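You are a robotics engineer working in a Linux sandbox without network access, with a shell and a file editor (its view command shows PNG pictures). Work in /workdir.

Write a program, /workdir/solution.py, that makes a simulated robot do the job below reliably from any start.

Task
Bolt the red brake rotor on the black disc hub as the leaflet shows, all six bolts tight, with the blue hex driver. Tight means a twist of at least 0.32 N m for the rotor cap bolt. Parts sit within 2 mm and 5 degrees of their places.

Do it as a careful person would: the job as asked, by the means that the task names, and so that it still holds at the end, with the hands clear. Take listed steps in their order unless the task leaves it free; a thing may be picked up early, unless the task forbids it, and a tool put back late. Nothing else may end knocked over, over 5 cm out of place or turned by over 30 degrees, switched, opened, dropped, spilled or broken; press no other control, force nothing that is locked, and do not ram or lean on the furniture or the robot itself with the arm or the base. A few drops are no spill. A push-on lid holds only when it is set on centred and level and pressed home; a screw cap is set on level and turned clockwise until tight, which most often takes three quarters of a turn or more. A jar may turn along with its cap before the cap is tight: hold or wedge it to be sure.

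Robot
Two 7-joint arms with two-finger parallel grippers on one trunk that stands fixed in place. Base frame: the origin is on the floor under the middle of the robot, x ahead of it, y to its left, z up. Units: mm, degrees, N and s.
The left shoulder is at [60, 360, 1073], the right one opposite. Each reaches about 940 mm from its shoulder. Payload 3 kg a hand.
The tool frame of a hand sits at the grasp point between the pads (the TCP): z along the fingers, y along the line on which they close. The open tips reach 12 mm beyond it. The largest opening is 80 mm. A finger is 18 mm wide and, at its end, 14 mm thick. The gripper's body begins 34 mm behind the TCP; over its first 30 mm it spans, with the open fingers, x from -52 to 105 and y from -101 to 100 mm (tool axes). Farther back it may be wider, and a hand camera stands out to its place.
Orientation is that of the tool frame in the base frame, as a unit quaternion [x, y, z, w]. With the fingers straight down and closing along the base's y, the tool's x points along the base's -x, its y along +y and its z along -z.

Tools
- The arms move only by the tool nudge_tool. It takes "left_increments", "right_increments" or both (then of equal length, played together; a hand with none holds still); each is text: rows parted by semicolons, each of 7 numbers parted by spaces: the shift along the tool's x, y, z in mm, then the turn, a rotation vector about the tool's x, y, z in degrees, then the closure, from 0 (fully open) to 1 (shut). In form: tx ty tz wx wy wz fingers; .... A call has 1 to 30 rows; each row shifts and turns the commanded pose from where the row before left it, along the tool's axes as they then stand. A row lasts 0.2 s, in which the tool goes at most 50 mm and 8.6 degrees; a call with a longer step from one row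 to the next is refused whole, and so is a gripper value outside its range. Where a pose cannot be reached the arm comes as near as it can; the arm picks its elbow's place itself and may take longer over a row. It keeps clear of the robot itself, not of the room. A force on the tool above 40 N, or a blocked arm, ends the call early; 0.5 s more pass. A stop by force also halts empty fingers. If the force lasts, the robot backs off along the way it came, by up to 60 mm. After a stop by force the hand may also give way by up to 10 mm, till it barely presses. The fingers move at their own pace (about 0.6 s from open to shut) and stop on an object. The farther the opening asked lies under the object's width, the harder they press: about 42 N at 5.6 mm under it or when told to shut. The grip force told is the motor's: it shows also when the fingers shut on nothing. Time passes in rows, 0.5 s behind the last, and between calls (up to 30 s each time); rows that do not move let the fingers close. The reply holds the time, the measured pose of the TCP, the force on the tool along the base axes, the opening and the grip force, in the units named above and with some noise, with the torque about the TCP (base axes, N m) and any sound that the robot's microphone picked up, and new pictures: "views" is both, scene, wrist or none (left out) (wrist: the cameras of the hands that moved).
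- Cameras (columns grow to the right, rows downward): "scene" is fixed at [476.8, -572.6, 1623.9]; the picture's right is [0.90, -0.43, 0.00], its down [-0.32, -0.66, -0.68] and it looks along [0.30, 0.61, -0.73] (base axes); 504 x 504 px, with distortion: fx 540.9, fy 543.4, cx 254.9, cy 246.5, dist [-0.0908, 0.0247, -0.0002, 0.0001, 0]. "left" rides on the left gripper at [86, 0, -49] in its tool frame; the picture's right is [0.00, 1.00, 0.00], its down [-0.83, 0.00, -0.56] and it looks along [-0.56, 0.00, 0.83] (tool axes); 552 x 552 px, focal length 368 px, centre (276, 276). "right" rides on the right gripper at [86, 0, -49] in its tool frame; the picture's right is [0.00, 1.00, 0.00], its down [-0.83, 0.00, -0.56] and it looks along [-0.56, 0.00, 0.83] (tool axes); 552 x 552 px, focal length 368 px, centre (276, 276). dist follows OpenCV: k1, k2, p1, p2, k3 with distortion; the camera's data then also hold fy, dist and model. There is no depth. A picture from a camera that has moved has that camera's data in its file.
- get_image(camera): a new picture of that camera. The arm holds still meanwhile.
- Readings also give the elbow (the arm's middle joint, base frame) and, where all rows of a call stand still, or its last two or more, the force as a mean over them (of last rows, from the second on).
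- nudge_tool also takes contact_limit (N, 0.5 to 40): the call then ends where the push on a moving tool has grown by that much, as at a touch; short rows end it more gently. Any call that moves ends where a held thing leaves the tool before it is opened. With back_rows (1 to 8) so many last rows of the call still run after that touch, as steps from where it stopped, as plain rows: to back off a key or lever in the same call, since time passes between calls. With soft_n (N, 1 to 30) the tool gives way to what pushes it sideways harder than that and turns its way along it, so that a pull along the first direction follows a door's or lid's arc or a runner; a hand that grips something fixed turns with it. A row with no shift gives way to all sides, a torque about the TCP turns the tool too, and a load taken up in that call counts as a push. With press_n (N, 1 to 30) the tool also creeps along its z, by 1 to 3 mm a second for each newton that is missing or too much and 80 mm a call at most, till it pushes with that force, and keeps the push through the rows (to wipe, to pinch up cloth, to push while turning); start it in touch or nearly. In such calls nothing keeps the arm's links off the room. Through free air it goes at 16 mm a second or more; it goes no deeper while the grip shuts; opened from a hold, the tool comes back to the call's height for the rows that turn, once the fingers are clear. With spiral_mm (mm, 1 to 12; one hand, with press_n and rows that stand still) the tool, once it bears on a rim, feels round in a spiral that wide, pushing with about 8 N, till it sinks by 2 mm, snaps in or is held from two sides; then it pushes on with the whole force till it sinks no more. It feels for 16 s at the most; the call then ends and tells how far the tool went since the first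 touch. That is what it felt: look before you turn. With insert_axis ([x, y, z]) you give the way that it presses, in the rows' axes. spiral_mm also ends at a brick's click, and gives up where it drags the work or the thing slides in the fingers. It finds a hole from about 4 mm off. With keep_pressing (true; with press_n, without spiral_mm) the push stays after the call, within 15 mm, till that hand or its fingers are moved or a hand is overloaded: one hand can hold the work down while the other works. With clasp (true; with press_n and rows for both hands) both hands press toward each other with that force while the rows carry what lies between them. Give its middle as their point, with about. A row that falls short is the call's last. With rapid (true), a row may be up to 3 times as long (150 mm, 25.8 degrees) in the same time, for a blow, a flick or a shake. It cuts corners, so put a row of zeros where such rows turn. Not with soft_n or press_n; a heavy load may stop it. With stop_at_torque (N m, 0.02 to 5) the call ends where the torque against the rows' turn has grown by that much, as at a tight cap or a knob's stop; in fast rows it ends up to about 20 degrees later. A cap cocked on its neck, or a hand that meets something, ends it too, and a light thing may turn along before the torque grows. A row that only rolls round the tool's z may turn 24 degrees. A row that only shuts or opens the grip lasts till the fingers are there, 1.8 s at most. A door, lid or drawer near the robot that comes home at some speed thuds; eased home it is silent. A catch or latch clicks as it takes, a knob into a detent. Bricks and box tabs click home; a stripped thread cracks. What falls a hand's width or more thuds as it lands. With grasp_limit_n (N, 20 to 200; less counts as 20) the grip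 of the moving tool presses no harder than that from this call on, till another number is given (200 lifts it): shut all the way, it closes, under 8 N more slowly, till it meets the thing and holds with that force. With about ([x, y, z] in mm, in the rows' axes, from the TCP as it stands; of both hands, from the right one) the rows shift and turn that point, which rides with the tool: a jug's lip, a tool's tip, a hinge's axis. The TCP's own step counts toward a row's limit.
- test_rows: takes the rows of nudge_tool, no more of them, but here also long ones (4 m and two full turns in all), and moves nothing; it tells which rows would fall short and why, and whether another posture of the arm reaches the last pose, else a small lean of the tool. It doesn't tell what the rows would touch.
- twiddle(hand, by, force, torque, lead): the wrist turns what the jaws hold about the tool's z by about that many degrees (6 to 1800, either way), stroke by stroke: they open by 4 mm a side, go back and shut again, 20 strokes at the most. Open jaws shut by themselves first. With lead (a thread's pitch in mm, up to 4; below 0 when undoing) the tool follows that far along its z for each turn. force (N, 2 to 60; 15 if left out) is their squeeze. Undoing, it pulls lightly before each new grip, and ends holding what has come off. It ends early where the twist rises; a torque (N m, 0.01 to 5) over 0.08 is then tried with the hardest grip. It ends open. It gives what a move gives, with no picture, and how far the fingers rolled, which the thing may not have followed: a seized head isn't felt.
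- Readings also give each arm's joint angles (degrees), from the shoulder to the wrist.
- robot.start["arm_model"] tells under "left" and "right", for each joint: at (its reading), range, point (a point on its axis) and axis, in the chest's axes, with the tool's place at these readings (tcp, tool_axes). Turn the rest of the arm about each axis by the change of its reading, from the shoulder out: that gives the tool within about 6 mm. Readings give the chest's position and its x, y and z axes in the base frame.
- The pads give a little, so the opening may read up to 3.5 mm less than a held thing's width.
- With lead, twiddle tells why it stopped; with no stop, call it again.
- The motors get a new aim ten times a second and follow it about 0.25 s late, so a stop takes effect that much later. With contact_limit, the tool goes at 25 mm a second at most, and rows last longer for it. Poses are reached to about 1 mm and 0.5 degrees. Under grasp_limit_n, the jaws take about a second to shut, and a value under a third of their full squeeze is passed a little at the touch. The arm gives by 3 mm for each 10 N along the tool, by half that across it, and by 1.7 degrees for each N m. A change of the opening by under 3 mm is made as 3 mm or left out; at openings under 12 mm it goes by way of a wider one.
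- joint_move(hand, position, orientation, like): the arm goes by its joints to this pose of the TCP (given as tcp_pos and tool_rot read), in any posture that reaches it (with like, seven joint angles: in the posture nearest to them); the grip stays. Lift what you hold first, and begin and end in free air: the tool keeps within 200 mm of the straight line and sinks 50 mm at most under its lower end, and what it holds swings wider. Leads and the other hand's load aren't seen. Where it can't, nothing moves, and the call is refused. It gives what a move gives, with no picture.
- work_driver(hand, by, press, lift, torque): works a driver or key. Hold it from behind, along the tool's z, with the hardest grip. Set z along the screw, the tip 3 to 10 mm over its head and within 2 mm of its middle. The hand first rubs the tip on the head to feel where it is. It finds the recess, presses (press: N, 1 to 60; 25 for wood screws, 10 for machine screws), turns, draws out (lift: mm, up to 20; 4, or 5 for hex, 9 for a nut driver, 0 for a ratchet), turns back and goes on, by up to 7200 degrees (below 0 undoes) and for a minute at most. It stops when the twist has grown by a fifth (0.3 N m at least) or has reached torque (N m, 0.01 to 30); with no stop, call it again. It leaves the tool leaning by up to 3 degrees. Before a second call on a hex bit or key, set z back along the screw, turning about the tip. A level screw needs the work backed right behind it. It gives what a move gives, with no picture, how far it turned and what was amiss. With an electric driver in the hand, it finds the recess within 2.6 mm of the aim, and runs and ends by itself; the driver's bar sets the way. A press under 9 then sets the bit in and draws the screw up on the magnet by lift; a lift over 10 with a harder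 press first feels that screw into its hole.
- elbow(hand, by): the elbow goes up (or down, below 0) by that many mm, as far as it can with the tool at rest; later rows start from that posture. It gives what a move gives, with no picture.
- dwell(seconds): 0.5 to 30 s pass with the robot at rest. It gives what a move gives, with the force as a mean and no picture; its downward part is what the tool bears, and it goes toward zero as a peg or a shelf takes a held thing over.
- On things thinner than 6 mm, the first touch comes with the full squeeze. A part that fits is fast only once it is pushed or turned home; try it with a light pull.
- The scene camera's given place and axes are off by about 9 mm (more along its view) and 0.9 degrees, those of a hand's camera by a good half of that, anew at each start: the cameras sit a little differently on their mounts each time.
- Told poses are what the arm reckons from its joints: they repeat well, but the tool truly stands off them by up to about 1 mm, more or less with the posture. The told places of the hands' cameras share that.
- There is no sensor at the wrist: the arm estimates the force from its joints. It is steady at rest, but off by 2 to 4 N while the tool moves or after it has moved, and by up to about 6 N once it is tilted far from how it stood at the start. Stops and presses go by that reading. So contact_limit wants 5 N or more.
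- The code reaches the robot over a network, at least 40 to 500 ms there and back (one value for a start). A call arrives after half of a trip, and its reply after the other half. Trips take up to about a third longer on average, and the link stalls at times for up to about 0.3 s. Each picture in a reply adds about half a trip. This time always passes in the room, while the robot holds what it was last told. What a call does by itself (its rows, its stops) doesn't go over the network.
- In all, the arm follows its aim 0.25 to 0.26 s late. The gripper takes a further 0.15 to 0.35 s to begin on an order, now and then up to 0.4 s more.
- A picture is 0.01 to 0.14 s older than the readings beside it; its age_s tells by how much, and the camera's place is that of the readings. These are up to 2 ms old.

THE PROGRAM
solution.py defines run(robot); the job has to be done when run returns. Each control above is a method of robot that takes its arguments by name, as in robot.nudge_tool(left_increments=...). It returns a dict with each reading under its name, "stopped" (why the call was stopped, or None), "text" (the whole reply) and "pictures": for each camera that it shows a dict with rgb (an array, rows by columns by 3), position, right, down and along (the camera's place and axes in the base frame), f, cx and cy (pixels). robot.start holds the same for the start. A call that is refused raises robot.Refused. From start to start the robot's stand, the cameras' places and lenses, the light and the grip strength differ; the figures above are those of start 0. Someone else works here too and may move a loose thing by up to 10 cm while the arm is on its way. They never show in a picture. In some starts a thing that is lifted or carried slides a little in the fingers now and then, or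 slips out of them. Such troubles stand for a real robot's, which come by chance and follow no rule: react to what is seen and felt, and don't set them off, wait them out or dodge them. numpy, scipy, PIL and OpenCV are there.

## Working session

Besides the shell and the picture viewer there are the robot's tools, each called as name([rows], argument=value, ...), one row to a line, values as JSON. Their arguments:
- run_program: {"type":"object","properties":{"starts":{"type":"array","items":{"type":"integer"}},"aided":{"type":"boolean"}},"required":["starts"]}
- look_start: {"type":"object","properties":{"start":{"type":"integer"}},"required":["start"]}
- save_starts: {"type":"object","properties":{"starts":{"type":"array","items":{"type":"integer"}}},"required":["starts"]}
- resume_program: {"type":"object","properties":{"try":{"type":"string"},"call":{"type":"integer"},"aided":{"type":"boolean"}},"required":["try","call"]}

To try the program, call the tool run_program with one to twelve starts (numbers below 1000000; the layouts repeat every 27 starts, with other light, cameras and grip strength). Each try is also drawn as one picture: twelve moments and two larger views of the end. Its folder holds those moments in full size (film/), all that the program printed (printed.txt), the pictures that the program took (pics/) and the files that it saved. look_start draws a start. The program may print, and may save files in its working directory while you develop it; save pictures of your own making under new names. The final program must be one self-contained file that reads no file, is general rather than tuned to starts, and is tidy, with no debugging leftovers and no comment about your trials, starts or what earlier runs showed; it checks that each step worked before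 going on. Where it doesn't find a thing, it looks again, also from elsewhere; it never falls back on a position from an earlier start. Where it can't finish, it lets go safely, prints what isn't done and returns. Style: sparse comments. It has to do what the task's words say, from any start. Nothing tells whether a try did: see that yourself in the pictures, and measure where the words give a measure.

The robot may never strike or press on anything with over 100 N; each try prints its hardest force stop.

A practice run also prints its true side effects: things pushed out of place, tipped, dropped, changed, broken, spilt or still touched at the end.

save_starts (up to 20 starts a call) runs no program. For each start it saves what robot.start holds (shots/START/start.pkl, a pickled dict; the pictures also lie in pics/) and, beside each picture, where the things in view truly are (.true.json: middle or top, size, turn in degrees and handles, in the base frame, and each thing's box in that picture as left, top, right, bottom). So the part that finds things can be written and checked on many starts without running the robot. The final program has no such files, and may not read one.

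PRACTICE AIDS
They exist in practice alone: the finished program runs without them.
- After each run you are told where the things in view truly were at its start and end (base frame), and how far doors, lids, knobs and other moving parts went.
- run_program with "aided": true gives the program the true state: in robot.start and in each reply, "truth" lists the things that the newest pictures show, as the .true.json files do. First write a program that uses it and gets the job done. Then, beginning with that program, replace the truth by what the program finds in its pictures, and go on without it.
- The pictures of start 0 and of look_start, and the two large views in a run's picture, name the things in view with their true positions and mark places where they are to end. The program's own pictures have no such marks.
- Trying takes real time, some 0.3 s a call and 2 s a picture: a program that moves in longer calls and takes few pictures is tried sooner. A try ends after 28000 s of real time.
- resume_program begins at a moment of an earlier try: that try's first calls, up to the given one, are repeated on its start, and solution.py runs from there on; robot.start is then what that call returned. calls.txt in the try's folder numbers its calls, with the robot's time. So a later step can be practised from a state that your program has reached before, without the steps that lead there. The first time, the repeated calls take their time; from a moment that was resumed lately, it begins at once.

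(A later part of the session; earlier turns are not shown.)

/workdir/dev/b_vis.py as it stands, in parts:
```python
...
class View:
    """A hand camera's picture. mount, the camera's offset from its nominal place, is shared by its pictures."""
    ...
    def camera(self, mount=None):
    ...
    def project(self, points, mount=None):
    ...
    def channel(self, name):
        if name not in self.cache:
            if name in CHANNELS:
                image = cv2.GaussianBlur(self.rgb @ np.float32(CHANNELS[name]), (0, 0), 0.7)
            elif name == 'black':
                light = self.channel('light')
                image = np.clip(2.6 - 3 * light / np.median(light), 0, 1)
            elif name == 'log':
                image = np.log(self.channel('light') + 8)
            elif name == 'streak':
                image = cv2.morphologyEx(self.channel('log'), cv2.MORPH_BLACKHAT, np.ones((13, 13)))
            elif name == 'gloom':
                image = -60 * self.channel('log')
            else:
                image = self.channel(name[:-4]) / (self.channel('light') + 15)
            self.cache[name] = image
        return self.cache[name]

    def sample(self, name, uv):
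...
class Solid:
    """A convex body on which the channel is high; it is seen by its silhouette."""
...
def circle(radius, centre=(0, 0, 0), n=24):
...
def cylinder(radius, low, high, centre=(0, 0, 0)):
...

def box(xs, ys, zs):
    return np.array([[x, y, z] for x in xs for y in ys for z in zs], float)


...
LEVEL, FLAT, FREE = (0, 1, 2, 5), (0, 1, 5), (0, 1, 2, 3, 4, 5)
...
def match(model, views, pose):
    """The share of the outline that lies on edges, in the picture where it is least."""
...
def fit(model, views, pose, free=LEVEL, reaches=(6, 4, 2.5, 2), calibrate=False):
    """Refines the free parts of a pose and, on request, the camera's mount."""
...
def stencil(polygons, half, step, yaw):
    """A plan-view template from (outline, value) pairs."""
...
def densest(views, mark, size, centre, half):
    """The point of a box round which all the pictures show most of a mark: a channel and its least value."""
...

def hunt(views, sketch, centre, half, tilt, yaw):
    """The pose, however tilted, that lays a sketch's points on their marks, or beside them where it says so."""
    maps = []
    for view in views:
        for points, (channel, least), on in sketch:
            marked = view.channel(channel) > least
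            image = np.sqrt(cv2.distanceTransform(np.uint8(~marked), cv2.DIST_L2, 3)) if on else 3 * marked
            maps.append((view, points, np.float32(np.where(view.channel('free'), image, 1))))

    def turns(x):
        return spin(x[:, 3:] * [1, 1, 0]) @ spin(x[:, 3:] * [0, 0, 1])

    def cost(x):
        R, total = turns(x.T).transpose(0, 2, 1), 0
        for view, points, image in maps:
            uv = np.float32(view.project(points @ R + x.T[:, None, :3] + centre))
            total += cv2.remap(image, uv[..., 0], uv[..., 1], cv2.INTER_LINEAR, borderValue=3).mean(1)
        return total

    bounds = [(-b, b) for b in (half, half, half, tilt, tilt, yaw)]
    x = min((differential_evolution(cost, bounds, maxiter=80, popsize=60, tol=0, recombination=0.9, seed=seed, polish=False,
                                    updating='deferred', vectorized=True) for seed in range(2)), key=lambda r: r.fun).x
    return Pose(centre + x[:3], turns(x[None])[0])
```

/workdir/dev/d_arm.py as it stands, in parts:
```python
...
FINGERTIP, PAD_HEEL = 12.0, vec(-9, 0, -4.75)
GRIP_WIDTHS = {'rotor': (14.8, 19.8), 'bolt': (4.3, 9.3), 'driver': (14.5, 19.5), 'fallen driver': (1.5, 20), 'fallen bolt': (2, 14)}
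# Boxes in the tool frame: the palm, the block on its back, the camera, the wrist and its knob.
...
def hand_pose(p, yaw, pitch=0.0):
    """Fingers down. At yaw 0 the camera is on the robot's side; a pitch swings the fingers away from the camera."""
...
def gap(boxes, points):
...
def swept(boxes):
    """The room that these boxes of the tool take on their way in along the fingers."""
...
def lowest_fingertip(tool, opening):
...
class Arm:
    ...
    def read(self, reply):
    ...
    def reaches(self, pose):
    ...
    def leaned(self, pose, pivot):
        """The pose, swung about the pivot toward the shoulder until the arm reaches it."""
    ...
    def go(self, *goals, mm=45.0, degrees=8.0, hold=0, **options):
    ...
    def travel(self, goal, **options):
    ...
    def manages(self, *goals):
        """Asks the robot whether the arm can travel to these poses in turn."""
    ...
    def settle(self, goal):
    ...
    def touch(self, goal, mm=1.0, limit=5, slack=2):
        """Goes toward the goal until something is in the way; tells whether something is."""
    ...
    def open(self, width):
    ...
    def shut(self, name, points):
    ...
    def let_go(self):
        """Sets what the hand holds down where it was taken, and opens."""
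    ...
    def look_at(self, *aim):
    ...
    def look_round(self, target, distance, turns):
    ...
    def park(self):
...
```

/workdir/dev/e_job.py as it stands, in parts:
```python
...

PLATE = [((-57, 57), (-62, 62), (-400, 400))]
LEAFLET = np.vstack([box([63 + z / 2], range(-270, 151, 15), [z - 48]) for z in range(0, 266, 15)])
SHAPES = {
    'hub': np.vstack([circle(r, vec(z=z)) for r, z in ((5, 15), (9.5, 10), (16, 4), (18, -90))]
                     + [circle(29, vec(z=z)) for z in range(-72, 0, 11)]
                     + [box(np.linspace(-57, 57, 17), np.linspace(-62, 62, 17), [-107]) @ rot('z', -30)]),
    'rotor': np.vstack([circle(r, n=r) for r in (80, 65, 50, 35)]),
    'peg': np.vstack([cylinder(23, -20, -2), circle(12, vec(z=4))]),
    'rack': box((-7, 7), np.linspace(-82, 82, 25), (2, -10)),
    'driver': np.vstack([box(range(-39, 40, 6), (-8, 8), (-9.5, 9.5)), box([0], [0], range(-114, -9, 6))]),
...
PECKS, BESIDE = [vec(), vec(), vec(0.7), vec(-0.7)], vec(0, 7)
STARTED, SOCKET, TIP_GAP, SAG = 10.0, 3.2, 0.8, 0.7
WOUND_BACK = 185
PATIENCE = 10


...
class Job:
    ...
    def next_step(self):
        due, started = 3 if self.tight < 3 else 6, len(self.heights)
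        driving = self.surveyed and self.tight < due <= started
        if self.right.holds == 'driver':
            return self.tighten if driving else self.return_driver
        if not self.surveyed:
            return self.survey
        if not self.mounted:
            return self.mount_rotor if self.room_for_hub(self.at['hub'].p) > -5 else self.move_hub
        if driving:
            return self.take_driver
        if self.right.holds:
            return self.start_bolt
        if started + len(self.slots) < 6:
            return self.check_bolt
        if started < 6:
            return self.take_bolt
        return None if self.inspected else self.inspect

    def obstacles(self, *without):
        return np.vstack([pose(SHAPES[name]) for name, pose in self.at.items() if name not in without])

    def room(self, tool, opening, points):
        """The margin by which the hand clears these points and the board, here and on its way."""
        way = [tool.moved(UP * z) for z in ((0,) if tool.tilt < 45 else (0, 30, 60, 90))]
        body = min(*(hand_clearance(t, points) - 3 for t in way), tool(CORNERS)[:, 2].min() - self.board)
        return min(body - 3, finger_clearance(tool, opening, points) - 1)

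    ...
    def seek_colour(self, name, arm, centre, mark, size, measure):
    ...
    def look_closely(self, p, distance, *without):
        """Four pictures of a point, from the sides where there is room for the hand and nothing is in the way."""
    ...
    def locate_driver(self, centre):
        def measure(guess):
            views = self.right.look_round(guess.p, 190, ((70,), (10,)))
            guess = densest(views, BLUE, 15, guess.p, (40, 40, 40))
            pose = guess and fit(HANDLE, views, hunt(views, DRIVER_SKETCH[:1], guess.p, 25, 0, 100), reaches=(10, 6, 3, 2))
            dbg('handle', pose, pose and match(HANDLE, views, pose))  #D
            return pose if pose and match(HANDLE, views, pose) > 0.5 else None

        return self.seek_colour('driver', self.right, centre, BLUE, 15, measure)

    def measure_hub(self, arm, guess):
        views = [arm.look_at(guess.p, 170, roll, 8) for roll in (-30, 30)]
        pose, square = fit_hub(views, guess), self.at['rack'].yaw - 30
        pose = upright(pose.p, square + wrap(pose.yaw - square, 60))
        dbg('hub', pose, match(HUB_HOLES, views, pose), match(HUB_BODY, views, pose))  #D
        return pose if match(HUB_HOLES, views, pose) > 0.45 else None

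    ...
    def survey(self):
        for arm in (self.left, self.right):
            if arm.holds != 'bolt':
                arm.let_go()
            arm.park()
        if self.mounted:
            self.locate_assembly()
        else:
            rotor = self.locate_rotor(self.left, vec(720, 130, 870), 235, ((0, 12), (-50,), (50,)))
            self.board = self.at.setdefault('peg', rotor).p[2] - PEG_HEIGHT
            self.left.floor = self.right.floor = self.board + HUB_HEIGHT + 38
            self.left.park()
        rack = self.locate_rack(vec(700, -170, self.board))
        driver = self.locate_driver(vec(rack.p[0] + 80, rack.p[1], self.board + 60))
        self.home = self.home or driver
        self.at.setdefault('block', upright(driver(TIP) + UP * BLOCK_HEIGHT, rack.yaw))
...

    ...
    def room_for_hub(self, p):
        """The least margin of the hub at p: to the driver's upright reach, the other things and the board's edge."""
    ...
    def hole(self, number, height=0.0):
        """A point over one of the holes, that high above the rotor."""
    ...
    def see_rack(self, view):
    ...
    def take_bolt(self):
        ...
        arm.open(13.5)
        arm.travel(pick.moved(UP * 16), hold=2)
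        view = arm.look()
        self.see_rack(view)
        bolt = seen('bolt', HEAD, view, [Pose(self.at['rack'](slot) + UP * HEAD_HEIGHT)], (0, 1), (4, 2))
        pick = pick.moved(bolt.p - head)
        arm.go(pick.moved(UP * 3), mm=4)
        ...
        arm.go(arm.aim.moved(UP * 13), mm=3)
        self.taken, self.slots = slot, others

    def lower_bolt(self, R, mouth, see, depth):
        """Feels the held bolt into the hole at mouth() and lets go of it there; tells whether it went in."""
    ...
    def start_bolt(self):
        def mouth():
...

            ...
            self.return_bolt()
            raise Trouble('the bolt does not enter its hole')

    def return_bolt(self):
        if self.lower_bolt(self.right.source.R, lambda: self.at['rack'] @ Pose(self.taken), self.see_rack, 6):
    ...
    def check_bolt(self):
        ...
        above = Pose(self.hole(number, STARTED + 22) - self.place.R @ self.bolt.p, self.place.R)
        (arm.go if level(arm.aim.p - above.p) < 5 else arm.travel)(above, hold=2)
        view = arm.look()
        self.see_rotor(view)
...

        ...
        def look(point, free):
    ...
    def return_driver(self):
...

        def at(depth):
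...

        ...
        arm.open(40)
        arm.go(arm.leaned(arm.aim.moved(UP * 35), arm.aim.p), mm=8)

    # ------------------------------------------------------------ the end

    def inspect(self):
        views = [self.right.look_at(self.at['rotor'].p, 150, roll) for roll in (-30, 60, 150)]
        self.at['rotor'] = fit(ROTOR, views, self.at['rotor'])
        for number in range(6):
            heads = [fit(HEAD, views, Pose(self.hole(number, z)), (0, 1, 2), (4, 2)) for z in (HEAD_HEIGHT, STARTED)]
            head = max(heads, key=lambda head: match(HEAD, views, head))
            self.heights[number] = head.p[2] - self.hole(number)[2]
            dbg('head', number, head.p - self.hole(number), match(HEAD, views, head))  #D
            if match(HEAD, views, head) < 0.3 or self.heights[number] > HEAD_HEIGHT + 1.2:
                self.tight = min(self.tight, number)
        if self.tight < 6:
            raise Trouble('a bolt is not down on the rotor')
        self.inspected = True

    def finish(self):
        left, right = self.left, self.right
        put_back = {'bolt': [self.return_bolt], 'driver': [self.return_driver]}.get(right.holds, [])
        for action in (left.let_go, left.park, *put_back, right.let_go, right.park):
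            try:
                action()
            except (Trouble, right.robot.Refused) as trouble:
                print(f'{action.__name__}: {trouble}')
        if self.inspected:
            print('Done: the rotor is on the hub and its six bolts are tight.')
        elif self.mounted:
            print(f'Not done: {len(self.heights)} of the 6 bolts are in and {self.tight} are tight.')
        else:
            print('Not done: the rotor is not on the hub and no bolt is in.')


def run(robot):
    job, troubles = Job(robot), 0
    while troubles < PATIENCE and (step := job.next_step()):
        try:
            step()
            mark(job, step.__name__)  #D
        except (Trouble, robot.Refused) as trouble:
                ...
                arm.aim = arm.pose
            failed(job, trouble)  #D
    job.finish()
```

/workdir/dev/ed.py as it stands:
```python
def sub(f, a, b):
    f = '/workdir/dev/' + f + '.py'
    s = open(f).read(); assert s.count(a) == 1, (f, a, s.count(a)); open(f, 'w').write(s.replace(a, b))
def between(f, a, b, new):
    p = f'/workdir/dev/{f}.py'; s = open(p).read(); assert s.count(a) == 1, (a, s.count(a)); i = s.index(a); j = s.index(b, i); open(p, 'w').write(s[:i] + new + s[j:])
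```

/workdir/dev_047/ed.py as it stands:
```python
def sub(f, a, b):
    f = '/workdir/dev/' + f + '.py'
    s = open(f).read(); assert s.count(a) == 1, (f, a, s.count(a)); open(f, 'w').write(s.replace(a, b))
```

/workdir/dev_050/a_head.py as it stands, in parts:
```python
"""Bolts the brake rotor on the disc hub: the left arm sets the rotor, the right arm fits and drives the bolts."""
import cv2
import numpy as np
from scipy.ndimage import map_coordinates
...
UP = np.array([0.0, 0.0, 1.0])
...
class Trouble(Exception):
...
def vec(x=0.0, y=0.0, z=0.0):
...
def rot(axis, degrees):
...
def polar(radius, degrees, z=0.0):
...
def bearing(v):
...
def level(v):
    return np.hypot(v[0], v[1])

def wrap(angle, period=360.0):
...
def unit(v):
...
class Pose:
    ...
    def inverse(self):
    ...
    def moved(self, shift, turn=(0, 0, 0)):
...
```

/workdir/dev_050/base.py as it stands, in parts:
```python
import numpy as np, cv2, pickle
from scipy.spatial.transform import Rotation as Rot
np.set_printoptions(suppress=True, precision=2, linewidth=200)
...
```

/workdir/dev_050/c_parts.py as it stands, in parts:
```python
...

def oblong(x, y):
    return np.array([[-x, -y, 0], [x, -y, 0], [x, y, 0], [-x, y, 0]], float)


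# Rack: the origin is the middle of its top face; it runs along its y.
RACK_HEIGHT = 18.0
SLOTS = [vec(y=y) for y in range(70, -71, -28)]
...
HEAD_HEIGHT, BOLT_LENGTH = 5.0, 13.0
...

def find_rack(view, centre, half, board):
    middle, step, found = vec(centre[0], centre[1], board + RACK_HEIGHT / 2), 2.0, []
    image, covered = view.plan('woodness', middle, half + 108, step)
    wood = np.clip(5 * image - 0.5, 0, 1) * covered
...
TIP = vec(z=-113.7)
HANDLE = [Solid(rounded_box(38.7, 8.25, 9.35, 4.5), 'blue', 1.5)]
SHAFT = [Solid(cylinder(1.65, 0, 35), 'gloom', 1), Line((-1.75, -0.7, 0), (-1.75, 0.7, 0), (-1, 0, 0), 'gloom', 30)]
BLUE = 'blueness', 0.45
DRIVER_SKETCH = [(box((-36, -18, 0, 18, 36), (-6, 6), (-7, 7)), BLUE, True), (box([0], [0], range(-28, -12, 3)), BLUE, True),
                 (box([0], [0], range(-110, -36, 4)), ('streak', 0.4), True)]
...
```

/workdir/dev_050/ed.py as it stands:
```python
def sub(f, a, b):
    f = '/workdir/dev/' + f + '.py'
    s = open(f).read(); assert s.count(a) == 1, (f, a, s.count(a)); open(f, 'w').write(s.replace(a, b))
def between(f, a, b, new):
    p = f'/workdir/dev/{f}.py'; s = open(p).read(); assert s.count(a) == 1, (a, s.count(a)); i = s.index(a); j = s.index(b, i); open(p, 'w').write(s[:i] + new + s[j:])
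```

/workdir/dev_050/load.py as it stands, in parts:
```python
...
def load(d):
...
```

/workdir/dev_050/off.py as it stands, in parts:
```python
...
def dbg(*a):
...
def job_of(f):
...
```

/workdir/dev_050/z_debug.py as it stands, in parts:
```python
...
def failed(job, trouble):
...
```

View /workdir/v/a.png

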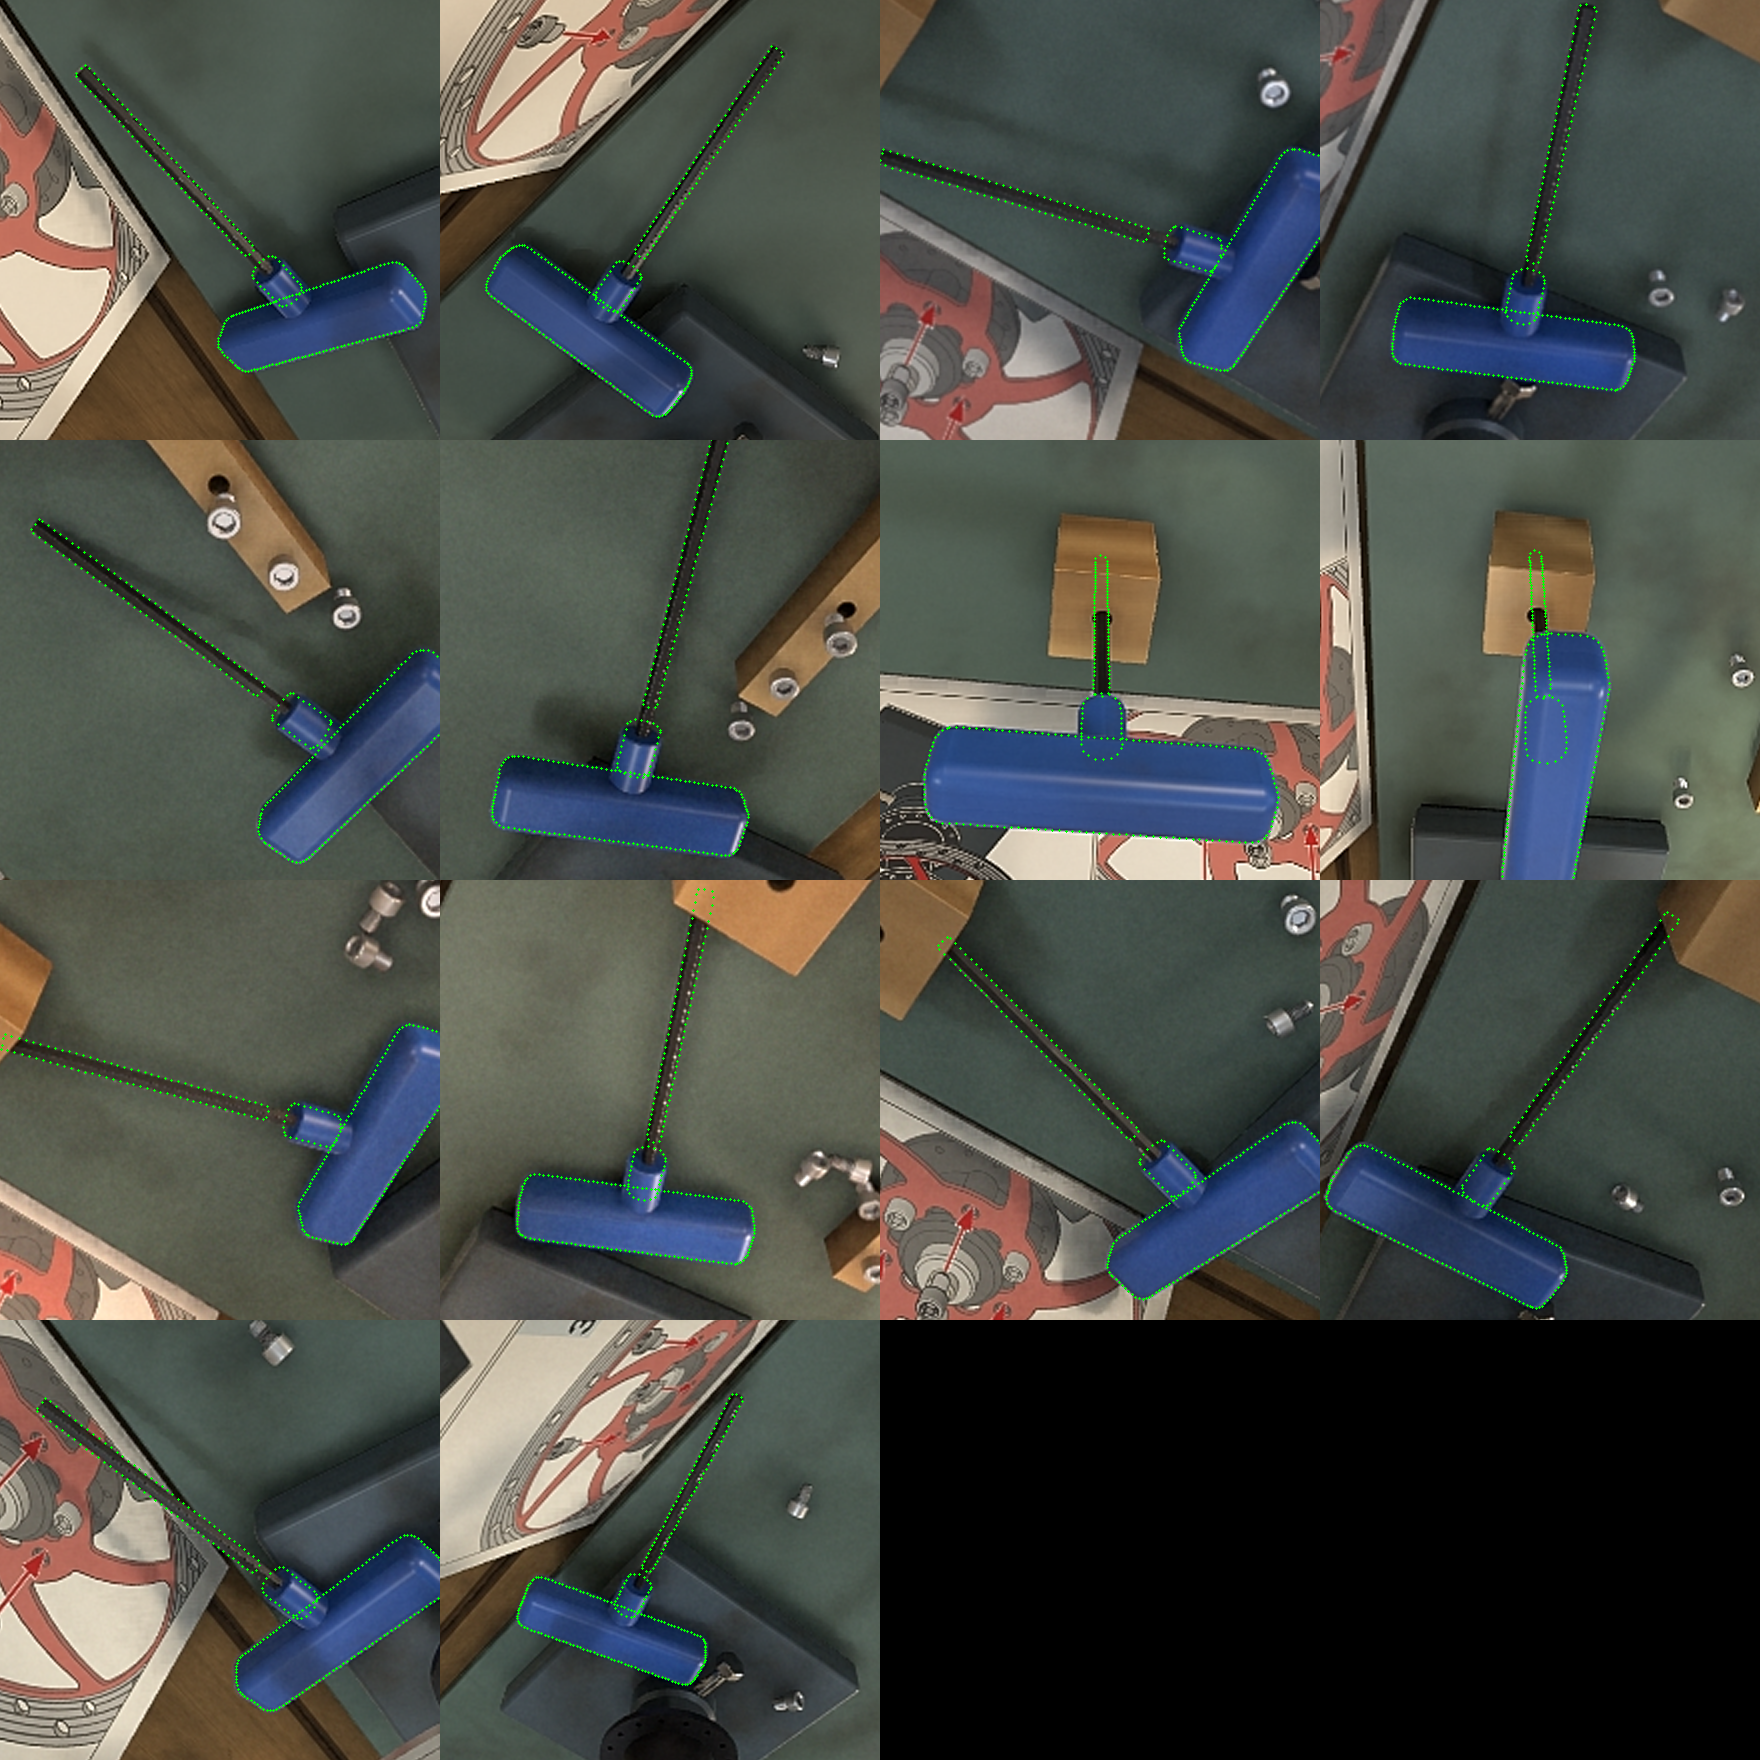

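```bash
cd /workdir; cat > /tmp/e.py <<'E'
exec(open('/workdir/dev/ed.py').read())
sub('a_head', "import cv2\n", "from itertools import islice, product\n\nimport cv2\n")
sub('a_head', "from scipy.spatial.transform", "from scipy.spatial.distance import cdist\nfrom scipy.spatial.transform")
sub('b_vis', '''            elif name == 'gloom':''', '''            elif name == 'colour':
                image = np.log(cv2.GaussianBlur(self.rgb, (0, 0), 0.7) + 15)
            elif name == 'glint':
                steel = self.channel('colour').min(2)
                bars = (np.uint8(stencil([(oblong(12.5, 0.5), 1)], 12, 1, yaw) > 0.5) for yaw in range(0, 180, 15))
                broad = np.max([cv2.morphologyEx(steel, cv2.MORPH_OPEN, bar) for bar in bars], 0)
                image = cv2.GaussianBlur(np.clip(steel - broad - 0.1, 0, 0.5), (0, 0), 3) * self.channel('free')
            elif name == 'gloom':''')
sub('c_parts', '''def oblong(x, y):
    return np.array([[-x, -y, 0], [x, -y, 0], [x, y, 0], [-x, y, 0]], float)


''', '')
sub('b_vis', '''def box(xs, ys, zs):''', '''def oblong(x, y):
    return np.array([[-x, -y, 0], [x, -y, 0], [x, y, 0], [-x, y, 0]], float)


def box(xs, ys, zs):''')
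sub('b_vis', '''def hunt(views, sketch''', '''def evolve(cost, bounds, rounds, seed=0):
    return differential_evolution(cost, bounds, maxiter=rounds, popsize=rounds, tol=0, recombination=0.9, seed=seed,
                                  polish=False, updating='deferred', vectorized=True)


def hunt(views, sketch''')
between('b_vis', "    x = min((differential_evolution", "    return Pose(centre + x[:3]", '''    x = min((evolve(cost, bounds, 70, seed) for seed in range(2)), key=lambda result: result.fun).x
''')
sub('c_parts', '''

def find_rack(''', '''# A loose bolt's rims and sides as points and tangents, about its middle, with y toward the camera.
RIMS = (3.95, 6.3, 15), (2.2, 6.5, 30), (3.95, 1.5, 15), (2.1, -6.4, 30)
BOLT_OUTLINE = np.array([(polar(r, a, z), polar(1, a + 90)) for r, z, step in RIMS for a in np.arange(7.5, 360, step)]
                        + [(vec(side * (4 if z > 1.5 else 2.35), 0, z), UP) for side in (1, -1) for z in np.arange(-5.3, 6)])


def fit_loose_bolt(views, middle):
    """Gives a score and the bolt's pose. Steel mirrors its surroundings, so any change across the outline counts."""
    points, tangents = BOLT_OUTLINE[:, 0], BOLT_OUTLINE[:, 1]

    def cost(x):
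        centres, axes, score = middle + x[:3].T, polar(np.sin(x[3]), x[4], np.cos(x[3])), 0
        for view in views:
            eye = unit(view.camera().p - middle)
            side = unit(np.cross(eye, axes))
            R = np.stack([side, np.cross(axes, side), axes], 1)
            uv, onward = (view.project(q @ R + centres[:, None]) for q in (points, points + tangents))
            across, eye = unit(onward - uv)[..., ::-1] * [1, -1], (R @ eye)[:, None]
            a, b = (cv2.remap(view.channel('colour'), np.float32(uv + k * across), None, cv2.INTER_LINEAR) for k in (1, -1))
            rays = (points + step * eye for step in (0.5, 2, 4, 7))
            hidden = np.any([(abs(q[..., 2]) < 6.5) & (level(q) < np.where(q[..., 2] > 1.5, 3.9, 2.05)) for q in rays], 0)
            change = np.minimum(2 * np.linalg.norm(a - b, axis=2), 1) - 0.45
            score += np.sum(change * ~hidden * np.linalg.norm(np.cross(tangents, eye), axis=2), 1) / len(views)
        return -score

    found = min((evolve(cost, [(-5, 5)] * 3 + [np.radians(tilts), (0, 360)], 32) for tilts in ((0, 1), (55, 85), (179, 180))),
                key=lambda result: result.fun)
    R = rot('z', found.x[4]) @ rot('y', np.degrees(found.x[3]))
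    return -found.fun, Pose(middle + found.x[:3], R) @ Pose(UP * BOLT_LENGTH / 2)


def find_rack(''')
sub('a_head', "return np.hypot(v[0], v[1])", "return np.hypot(v[..., 0], v[..., 1])")
sub('c_parts', "BLUE = 'blueness', 0.45", "DRIVER = HANDLE + [Solid(cylinder(5, -26.5, -12), 'blue', 2), Solid(cylinder(2.1, TIP[2], -34), 'gloom', 2)]\nBLUE = 'blueness', 0.45")
sub('c_parts', "range(-28, -12, 3)", "range(-24, -9, 3)")
sub('d_arm', "'fallen driver': (1.5, 20), 'fallen bolt': (2, 14)}", "'fallen part': (0.6, 14)}")

sub('e_job', "np.linspace(-62, 62, 17), [-107])", "np.linspace(-62, 62, 17), [-101])")
sub('e_job', "np.linspace(-82, 82, 25), (2, -10)),", "np.linspace(-82, 82, 25), (0, -10)),\n    'bolt': np.vstack([cylinder(4, -HEAD_HEIGHT, 0), cylinder(2.5, -BOLT_LENGTH, -9)]),")
sub('e_job', "PATIENCE = 10\n", '''GAPE = 17.0
PINCHES = [(0, -5.5), (0, 0), (0, 5.5), (10, 0), (15, 5.5), (22, 5.5), (28, 5.5), (-20, -5.5), (-40, -5.5)]
FREE_SPOTS = box((45, 30, 60), (-70, -40, -95, -10, 20), [0])
SPIRAL = sorted((vec(1.1 * (i + j / 2), 0.95 * j) for i, j in product(range(-4, 5), repeat=2)), key=level)[:37]
PATIENCE, STEPS = 10, 70
''')
between('e_job', "        if not self.mounted:\n            return self.mount_rotor", "        if started < 6:\n            return self.take_bolt", '''        if self.at['driver'].tilt > 20:
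            return self.recover_driver
        if not self.mounted:
            return self.mount_rotor if self.room_for_hub(self.at['hub'].p) > -5 else self.move_hub
        if self.right.holds:
            return self.start_bolt
        if driving or abs(wrap(self.at['driver'].yaw - self.home.yaw, 180)) > 20:
            return self.take_driver
        if started + len(self.slots) < 6:
            return self.recover_bolt
''')
between('e_job', "    def obstacles(self", "    def room(self", '''    def heads(self):
        return ([self.at['rack'](slot) + UP * HEAD_HEIGHT for slot in self.slots]
                + [self.hole(number, height) for number, height in enumerate(self.heights)])

    def obstacles(self, *without):
        things = [pose(SHAPES[name]) for name, pose in self.at.items() if name not in without]
        return np.vstack(things + [circle(4, head, 8) for head in self.heads()])

''')
between('e_job', "            views = self.right.look_round(guess.p, 190, ((70,), (10,)))", "        return self.seek_colour('driver'", '''            standing = guess.p[2] > self.board + 80
            views = self.right.look_round(guess.p, 190, ((70,), (10,))) if standing else self.look_closely(guess.p, 220, 'driver')
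            guess = densest(views, BLUE, 15, guess.p, (40, 40, 40))
            if guess and standing:
                pose = fit(HANDLE, views, hunt(views, DRIVER_SKETCH[:1], guess.p, 25, 0, 100), reaches=(10, 6, 3, 2))
                dbg('handle', pose, match(HANDLE, views, pose))  #D
                return pose if match(HANDLE, views, pose) > 0.5 else None
            pose = guess and fit(DRIVER, views, hunt(views, DRIVER_SKETCH, guess.p, 25, 110, 100), FREE)
            dbg('fallen', pose, pose and [match(DRIVER, [view], pose) for view in views])  #D
            return pose if pose and np.mean([match(DRIVER, [view], pose) for view in views]) > 0.45 else None

''')
sub('e_job', '''    def measure_hub(self''', '''    def locate_bolt(self):
        """Looks for glints on the board and the rotor that are none of the known bolts, then closely at the brightest."""
        rack, rotor = self.at['rack'], self.at['rotor']
        grid = rack(box(np.arange(-110, 170, 2.5), np.arange(-160, 360, 2.5), np.r_[-24:12:3, 108:117:3]))
        radius = level(grid - rotor.p)
        grid = grid[np.where(grid[:, 2] > rotor.p[2], (radius > 15) & (radius < 82), radius > 70)]
        for head in self.heads():
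            grid = grid[level(grid - head) > 9]
        for shift in (vec(), vec(0, -110), vec(0, 130)):
            middle = vec(*(rack.p + rotor.p)[:2] / 2, self.board) + shift
            views = [self.right.look_at(middle, 320, roll) for roll in (-70, -10, 70, 140)]
            for _ in range(2):
                glints = np.sort([view.sample('glint', view.project(grid)) for view in views], 0)[1:].prod(0)
                p = grid[np.argmax(glints)]
                score, bolt = fit_loose_bolt(self.look_closely(p, 140), p)
                dbg('glint', p, glints.max() ** (1 / 3), 'score', score, bolt(vec(z=-6.5)), bolt.R[:, 2])  #D
                if score > 7:
                    return bolt
                grid = grid[np.linalg.norm(grid - p, axis=1) > 10]
        raise Trouble('a bolt was not found')

    def measure_hub(self''')
sub('e_job', '''        arm.travel(pick.moved(UP * 16), hold=2)
        view = arm.look()
        self.see_rack(view)
''', '''        arm.travel(pick.moved(UP * 16), hold=2)
        view = arm.look()
        self.see_rack(view)
        self.taken, self.slots = slot, others
''')
sub('e_job', '''mm=3)
        self.taken, self.slots = slot, others
''', "mm=3)\n")
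sub('e_job', "            raise Trouble('the bolt does not enter its hole')\n", "            raise Trouble('the bolt does not enter its hole')\n        self.check_bolt()\n")
sub('e_job', "        (arm.go if level(arm.aim.p - above.p) < 5 else arm.travel)(above, hold=2)\n", "        arm.go(above, hold=2)\n")
sub('e_job', '''        arm.go(arm.leaned(arm.aim.moved(UP * 35), arm.aim.p), mm=8)
''', '''        arm.go(arm.leaned(arm.aim.moved(UP * 35), arm.aim.p), mm=8)
        self.at['driver'] = self.home

    # ------------------------------------------------------------ fallen things

    def pinches(self, rod, body, spots, others):
        """The grips across a rod that have room, the best first. A rod's origin is its tip."""
        ground, merits = body[:, 2].min(), {}
        others = others[others[:, 2] > ground + 2]
        for spot, skew, (pitch, x) in product(spots, range(-180, 180, 15), PINCHES):
            R = hand_pose(rod.p, bearing(-rod.R[:, 2]) + skew, pitch).R
            pick = Pose(rod(UP * spot) - R @ vec(x, 0, 8.5), R)
            pick.p[2] += max(0, ground + 0.3 - lowest_fingertip(pick, GAPE))
            room = self.room(pick, GAPE, others) if self.right.reaches(pick) else -1
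            if room > 0 and self.room(pick, GAPE, body) > 0.5:
                merits[pick] = min(room, 8) - spots.index(spot) - 3 * abs(R[:, 1] @ rod.R[:, 2]) - abs(pitch) / 20
        return sorted(merits, key=merits.get, reverse=True)

    def stowings(self, rod, picks, others, mouth, depth, leans):
        """Picks, each with a pose of the hand that stands the rod over a hole with its tip free to that depth."""
        for pick in picks:
            held = pick.inverse() @ rod
            x, y, z = -held.R[:, 2]
            ideal = np.degrees(np.arctan2(x, z))
            for lean in leans * int(abs(y) < 0.05 and -95 < ideal < 30):
                turns = (hand_pose(mouth, yaw, ideal - np.sign(ideal) * lean).R for yaw in range(0, 360, 10))
                places = [Pose(mouth - R @ held.p, R) for R in turns]
                rooms = {p: self.room(p.moved(-UP * depth), GAPE, others[level(others - mouth) > 23]) for p in places
                         if lowest_fingertip(p, GAPE) > mouth[2] + depth and self.right.reaches(p)}
                yield from ((pick, p) for p in sorted(rooms, key=rooms.get, reverse=True) if rooms[p] > 0)

    def layings(self, rod, body, picks, others):
        """Picks, each with a pose of the hand that lays the rod down in the open, where it can be pinched well."""
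        def slope(pick, pitch):
            return abs(hand_pose(vec(), 0, pitch).R[2] @ pick.R.T @ rod.R[:, 2]) // 0.3

        for pick, pitch in sorted(product(picks[:30], (0, 15, -20, 28, -40)), key=lambda pair: slope(*pair)):
            for spot, yaw in product(FREE_SPOTS, range(0, 360, 30)):
                place = hand_pose(self.at['rack'](spot), yaw, pitch)
                laid = (place @ pick.inverse())(body)
                drop = UP * (self.board - min(laid[:, 2].min(), lowest_fingertip(place, GAPE)))
                place, again = place.moved(drop), hand_pose(place.p + drop, bearing(place.R @ pick.R.T @ -rod.R[:, 2]))
                if (all(self.right.reaches(p) and self.room(p, GAPE, others) > 4 for p in (place, again))
                        and cdist(laid + drop, others).min() > 8 and gap(BOARD, self.at['rack'].inverse()(laid + drop), max) == 0):
                    yield pick, place

    def pick_up(self, pick, body):
        arm = self.right
        arm.open(GAPE)
        arm.travel(pick @ Pose(vec(z=-20)), hold=2)
        arm.go(pick.moved(UP * 3), mm=3, contact_limit=7)
        if lowest_fingertip(pick, GAPE) < body[:, 2].min() + 1 and arm.touch(pick.moved(-UP * 3.5), 0.7, slack=0.7):
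            dbg('felt', arm.pose.p - pick.p)  #D
            arm.go(Pose([*arm.aim.p[:2], arm.pose.p[2] + 0.4], arm.aim.R))
        else:
            arm.settle(pick)
        arm.shut('fallen part', body)
        if np.ptp(body, axis=0).max() > 50:
            # A long thing may reach under the rotor.
            high = pick.moved(UP * 45)
            out = unit((self.at['rack'](FREE_SPOTS[0]) - pick.p) * [1, 1, 0]) * np.clip(150 - level(body - self.at['hub'].p).min(), 0, 90)
            arm.go(high, high.moved(out), mm=5, contact_limit=8)
        else:
            arm.go(arm.aim @ Pose(vec(z=-20)), mm=4)

    def peck(self, place, depth):
        """Feels the level beside the hole, then pecks round the place until the tip sinks below it."""
        arm, beside = self.right, self.at['rack'].R @ BESIDE
        arm.travel(place.moved(beside + UP * 10), mm=25, hold=2)
        if arm.touch(place.moved(beside - UP * 8), 0.7):
            dbg('flat', arm.pose.p - place.p)  #D
            place = Pose([*place.p[:2], arm.pose.p[2]], place.R)
            for miss in SPIRAL:
                arm.go(arm.pose.moved(UP * 2.5), place.moved(miss + UP * 2.5), mm=3, hold=1)
                arm.touch(place.moved(miss - UP * depth), 0.7)
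                dbg('peck', miss[:2], place.p[2] - arm.pose.p[2])  #D
                if place.p[2] - arm.pose.p[2] > depth / 2:
                    return
        raise Trouble('the hole was not felt')

    def retrieve(self, rod, body, spots, *hole):
        """Stands a fallen thing in a hole, or else lays it where that can be done at the next go."""
        arm, others = self.right, self.obstacles('driver') if len(spots) > 2 else self.obstacles()
        picks = self.pinches(rod, body, spots, others)
        stowing = next((plan for plan in islice(self.stowings(rod, picks, others, *hole), 40) if arm.manages(*plan)), None)
        plan = stowing or next((plan for plan in islice(self.layings(rod, body, picks, others), 40) if arm.manages(*plan)), None)
        dbg('retrieve', len(picks), bool(stowing), plan)  #D
        if not plan:
            raise Trouble('there is no room for the hand where the part has fallen')
        pick, place = plan
        self.pick_up(pick, body)
        if stowing:
            self.peck(place, hole[1])
        else:
            arm.travel(place.moved(UP * 10), mm=25, hold=2)
            arm.touch(place.moved(-UP * 4), 1)
        arm.open(GAPE)
        arm.go(arm.pose @ Pose(vec(z=-45)), mm=5)
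        arm.open(68)

    def recover_bolt(self):
        bolt, rack = self.locate_bolt(), self.at['rack']
        empty = [slot for slot in SLOTS[::-1] if all(slot is not other for other in self.slots)]
        found = [slot for slot in empty if np.linalg.norm(bolt.p - rack(slot) - UP * HEAD_HEIGHT) < 3]
        if found:
            self.slots += found
        elif np.linalg.norm(bolt.p - self.hole(len(self.heights), STARTED)) < 2.2:
            self.heights.append(STARTED)
        else:
            self.retrieve(bolt @ Pose(-UP * BOLT_LENGTH), bolt(SHAPES['bolt']), (10.5, 6.5), rack(empty[0]), 4, (0, 5, 9, 13))

    def recover_driver(self):
        driver, block = self.at['driver'], self.at['block']
        self.retrieve(driver @ Pose(TIP), driver(SHAPES['driver']), (50, 35, 70, 20, 10), block.p, 20, (0,))
        self.locate_driver(block.p + vec(-40, 0, 20))
''')
sub('e_job', "PLATE = [((-57, 57), (-62, 62), (-400, 400))]\n", "PLATE = [((-57, 57), (-62, 62), (-400, 400))]\n")
sub('e_job', " and gap(BOARD, self.at['rack'].inverse()(laid + drop), max) == 0):", " and self.at['rack'].inverse()(laid).min() > -140):")
between('e_job', "    while troubles < PATIENCE", "        try:\n            step()", '''    for step in islice(iter(job.next_step, None), STEPS):
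''')
sub('e_job', "            failed(job, trouble)  #D\n", "            failed(job, trouble)  #D\n            if troubles == PATIENCE:\n                break\n")
sub('e_job', '''            if arm.holds != 'bolt':
                arm.let_go()
            arm.park()
''', '''            if arm.holds != 'bolt':
                arm.let_go()
            arm.park()
            if not arm.holds:
                arm.open(68)
''')
E
python3 /tmp/e.py; ./build.sh
cat > dev/t68.py <<'E'
exec(open('/workdir/dev/off.py').read())
import time
sets = pickle.load(open('/tmp/boltsets.pkl', 'rb'))
def view_of(f):
    d = pickle.load(open(f, 'rb')); return View(d['picture'], d['tcp'], d['mount'], d['width'])
rng = np.random.default_rng(1); good = []; false = []; poses = {}
for k, s in enumerate(sets):
    views = [view_of(f) for f in s['views']]
    score, b = fit_loose_bolt(views, s['centre'] + rng.uniform(-3, 3, 3)); poses[k] = (b.p, b.R)
    tilt = np.degrees(np.arccos(b.R[2, 2])); err = b(vec(z=-6.5)) - s['centre']; good.append(score)
    if abs(tilt - s['tilt']) > 7 or np.linalg.norm(err) > 1.8 or score < 9: print(k, s['tilt'], s['centre'][2], '%.0f' % tilt, err, '%.1f' % score)
    job = job_of(glob.glob(f"runs/051_start{s['start']}/state_*swept.pkl")[0])
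    spots = [job.at['rack'](q) - UP * 1.5 for q in SLOTS] + [job.hole(n, 3.5) for n in range(6)] + [job.at['rotor'](polar(r, a, 5)) for r in (15, 70) for a in range(0, 360, 60)] + [job.at['rack'](vec(7, y, -5)) for y in (-82, -14, 14, 82)]
    spots = [p for p in spots if np.linalg.norm(p - s['centre']) < 35 and all(np.linalg.norm(p - o['centre']) > 15 for o in sets if o['start'] == s['start'])]
    for p in spots[:1]:
        false.append((round(fit_loose_bolt(views, p)[0], 1), int(p[2])))
print(np.sort(good)[:8], sorted(false)[::-1][:10], len(false))
pickle.dump(poses, open('/tmp/boltposes.pkl', 'wb'))
E
python3 dev/t68.py
```

```text
1614 solution.py
4 0.0 939.0 0 [-0.45 -0.87 -1.85] 28.4
5 75.0 812.0 66 [ 0.49 -0.14 -0.24] 16.2
33 75.0 812.0 179 [3.06 1.14 4.58] 8.0
42 0.0 825.0 1 [-0.24 -0.29 -0.86] 8.5
46 75.0 830.0 58 [ 2.34  5.   -2.8 ] 11.8
50 75.0 812.0 1 [ 3.22 -1.49 -2.16] 8.8
58 75.0 812.0 67 [ 0.31 -0.99  0.38] 22.2
60 0.0 815.0 1 [ 0.14 -1.61 -1.04] 25.1
61 75.0 812.0 68 [ 0.22 -0.67  0.08] 20.8
62 0.0 939.0 1 [ 0.64 -1.51 -2.24] 19.8
[ 7.95  8.53  8.84 10.27 10.97 11.   11.56 11.78] [(np.float64(7.5), 935), (np.float64(7.3), 935), (np.float64(6.4), 824), (np.float64(4.2), 824), (np.float64(3.6), 821), (np.float64(3.5), 821), (np.float64(3.0), 825), (np.float64(2.9), 825), (np.float64(2.5), 936), (np.float64(2.3), 824)] 32
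```

```bash
cd /workdir; ls; ls dev | head -150; wc -l dev/[a-e]_*.py; cat build.sh; cat dev/a_head.py
```

```text
build.sh
dev
dev_018
dev_024
dev_031
dev_032
dev_033
dev_041
dev_047
dev_050
pics
resume.sh
runs
shots
solution.py
start0
v
a_head.py
b_vis.py
base.py
c_parts.py
cal1.npy
calL.pkl
calR.pkl
d_arm.py
dep.sh
drop.py
drop1.py
e1.py
e10.py
e2.py
e3.py
e4.py
e5.py
e6.py
e7.py
e8.py
e9.py
e_job.py
ed.py
h_rotor0.py
h_rotor1.py
load.py
log.py
m1.py
m2.py
m3.py
m4.py
mont.py
multi.py
off.py
rect.npy
show.py
stop3.py
str.sh
t1.py
t10.py
t11.py
t12.py
t13.py
t14.py
t15.py
t16.py
t2.py
t20.py
t21.py
t22.py
t23.py
t24.py
t25.py
t26.py
t27.py
t28.py
t3.py
t30.py
t31.py
t32.py
t33.py
t34.py
t35.py
t36.py
t4.py
t40.py
t41.py
t42.py
t43.py
t44.py
t45.py
t46.py
t47.py
t48.py
t49.py
t5.py
t50.py
t51.py
t52.py
t53.py
t54.py
t55.py
t56.py
t57.py
t58.py
t6.py
t60.py
t61.py
t62.py
t63.py
t64.py
t65.py
t66.py
t67.py
t68.py
t7.py
t8.py
t9.py
z_debug.py
   78 dev/a_head.py
  293 dev/b_vis.py
  134 dev/c_parts.py
  208 dev/d_arm.py
  803 dev/e_job.py
 1516 total
#!/bin/bash
# build.sh [final | extra files]
cd /workdir
if [ "$1" = final ]; then cat dev/{a_head,b_vis,c_parts,d_arm,e_job}.py | grep -v '#D$' > solution.py
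else cat dev/{a_head,b_vis,c_parts,d_arm,e_job,z_debug}.py "$@" > solution.py; fi
python3 -c "import ast;ast.parse(open('solution.py').read())" && wc -l solution.py
"""Bolts the brake rotor on the disc hub: the left arm sets the rotor, the right arm fits and drives the bolts."""
from itertools import islice, product

import cv2
import numpy as np
from scipy.ndimage import map_coordinates
from scipy.optimize import differential_evolution, least_squares
from scipy.spatial.distance import cdist
from scipy.spatial.transform import Rotation

UP = np.array([0.0, 0.0, 1.0])
DOWN = np.diag([-1.0, 1.0, -1.0])


class Trouble(Exception):
    pass


def vec(x=0.0, y=0.0, z=0.0):
    return np.array([x, y, z], float)


def rot(axis, degrees):
    return Rotation.from_euler(axis, degrees, degrees=True).as_matrix()


def spin(vector):
    return Rotation.from_rotvec(vector, degrees=True).as_matrix()


def polar(radius, degrees, z=0.0):
    a = np.radians(degrees)
    return np.stack(np.broadcast_arrays(radius * np.cos(a), radius * np.sin(a), z), -1)


def bearing(v):
    return np.degrees(np.arctan2(v[1], v[0]))


def level(v):
    return np.hypot(v[..., 0], v[..., 1])


def wrap(angle, period=360.0):
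    return (angle + period / 2) % period - period / 2


def unit(v):
    return v / (np.linalg.norm(v, axis=-1, keepdims=True) + 1e-9)


class Pose:
    def __init__(self, p, R=np.eye(3)):
        self.p, self.R = np.array(p, float), np.array(R, float)

    def __call__(self, points):
        return np.asarray(points, float) @ self.R.T + self.p

    def __matmul__(self, other):
        return Pose(self(other.p), self.R @ other.R)

    def inverse(self):
        return Pose(-self.p @ self.R, self.R.T)

    def moved(self, shift, turn=(0, 0, 0)):
        return Pose(self.p + shift, spin(turn) @ self.R)

    @property
    def yaw(self):
        return bearing(self.R[:, 0])

    @property
    def tilt(self):
        return np.degrees(np.arccos(min(1.0, abs(self.R[2, 2]))))


def upright(p, yaw):
    return Pose(p, rot('z', yaw))
```

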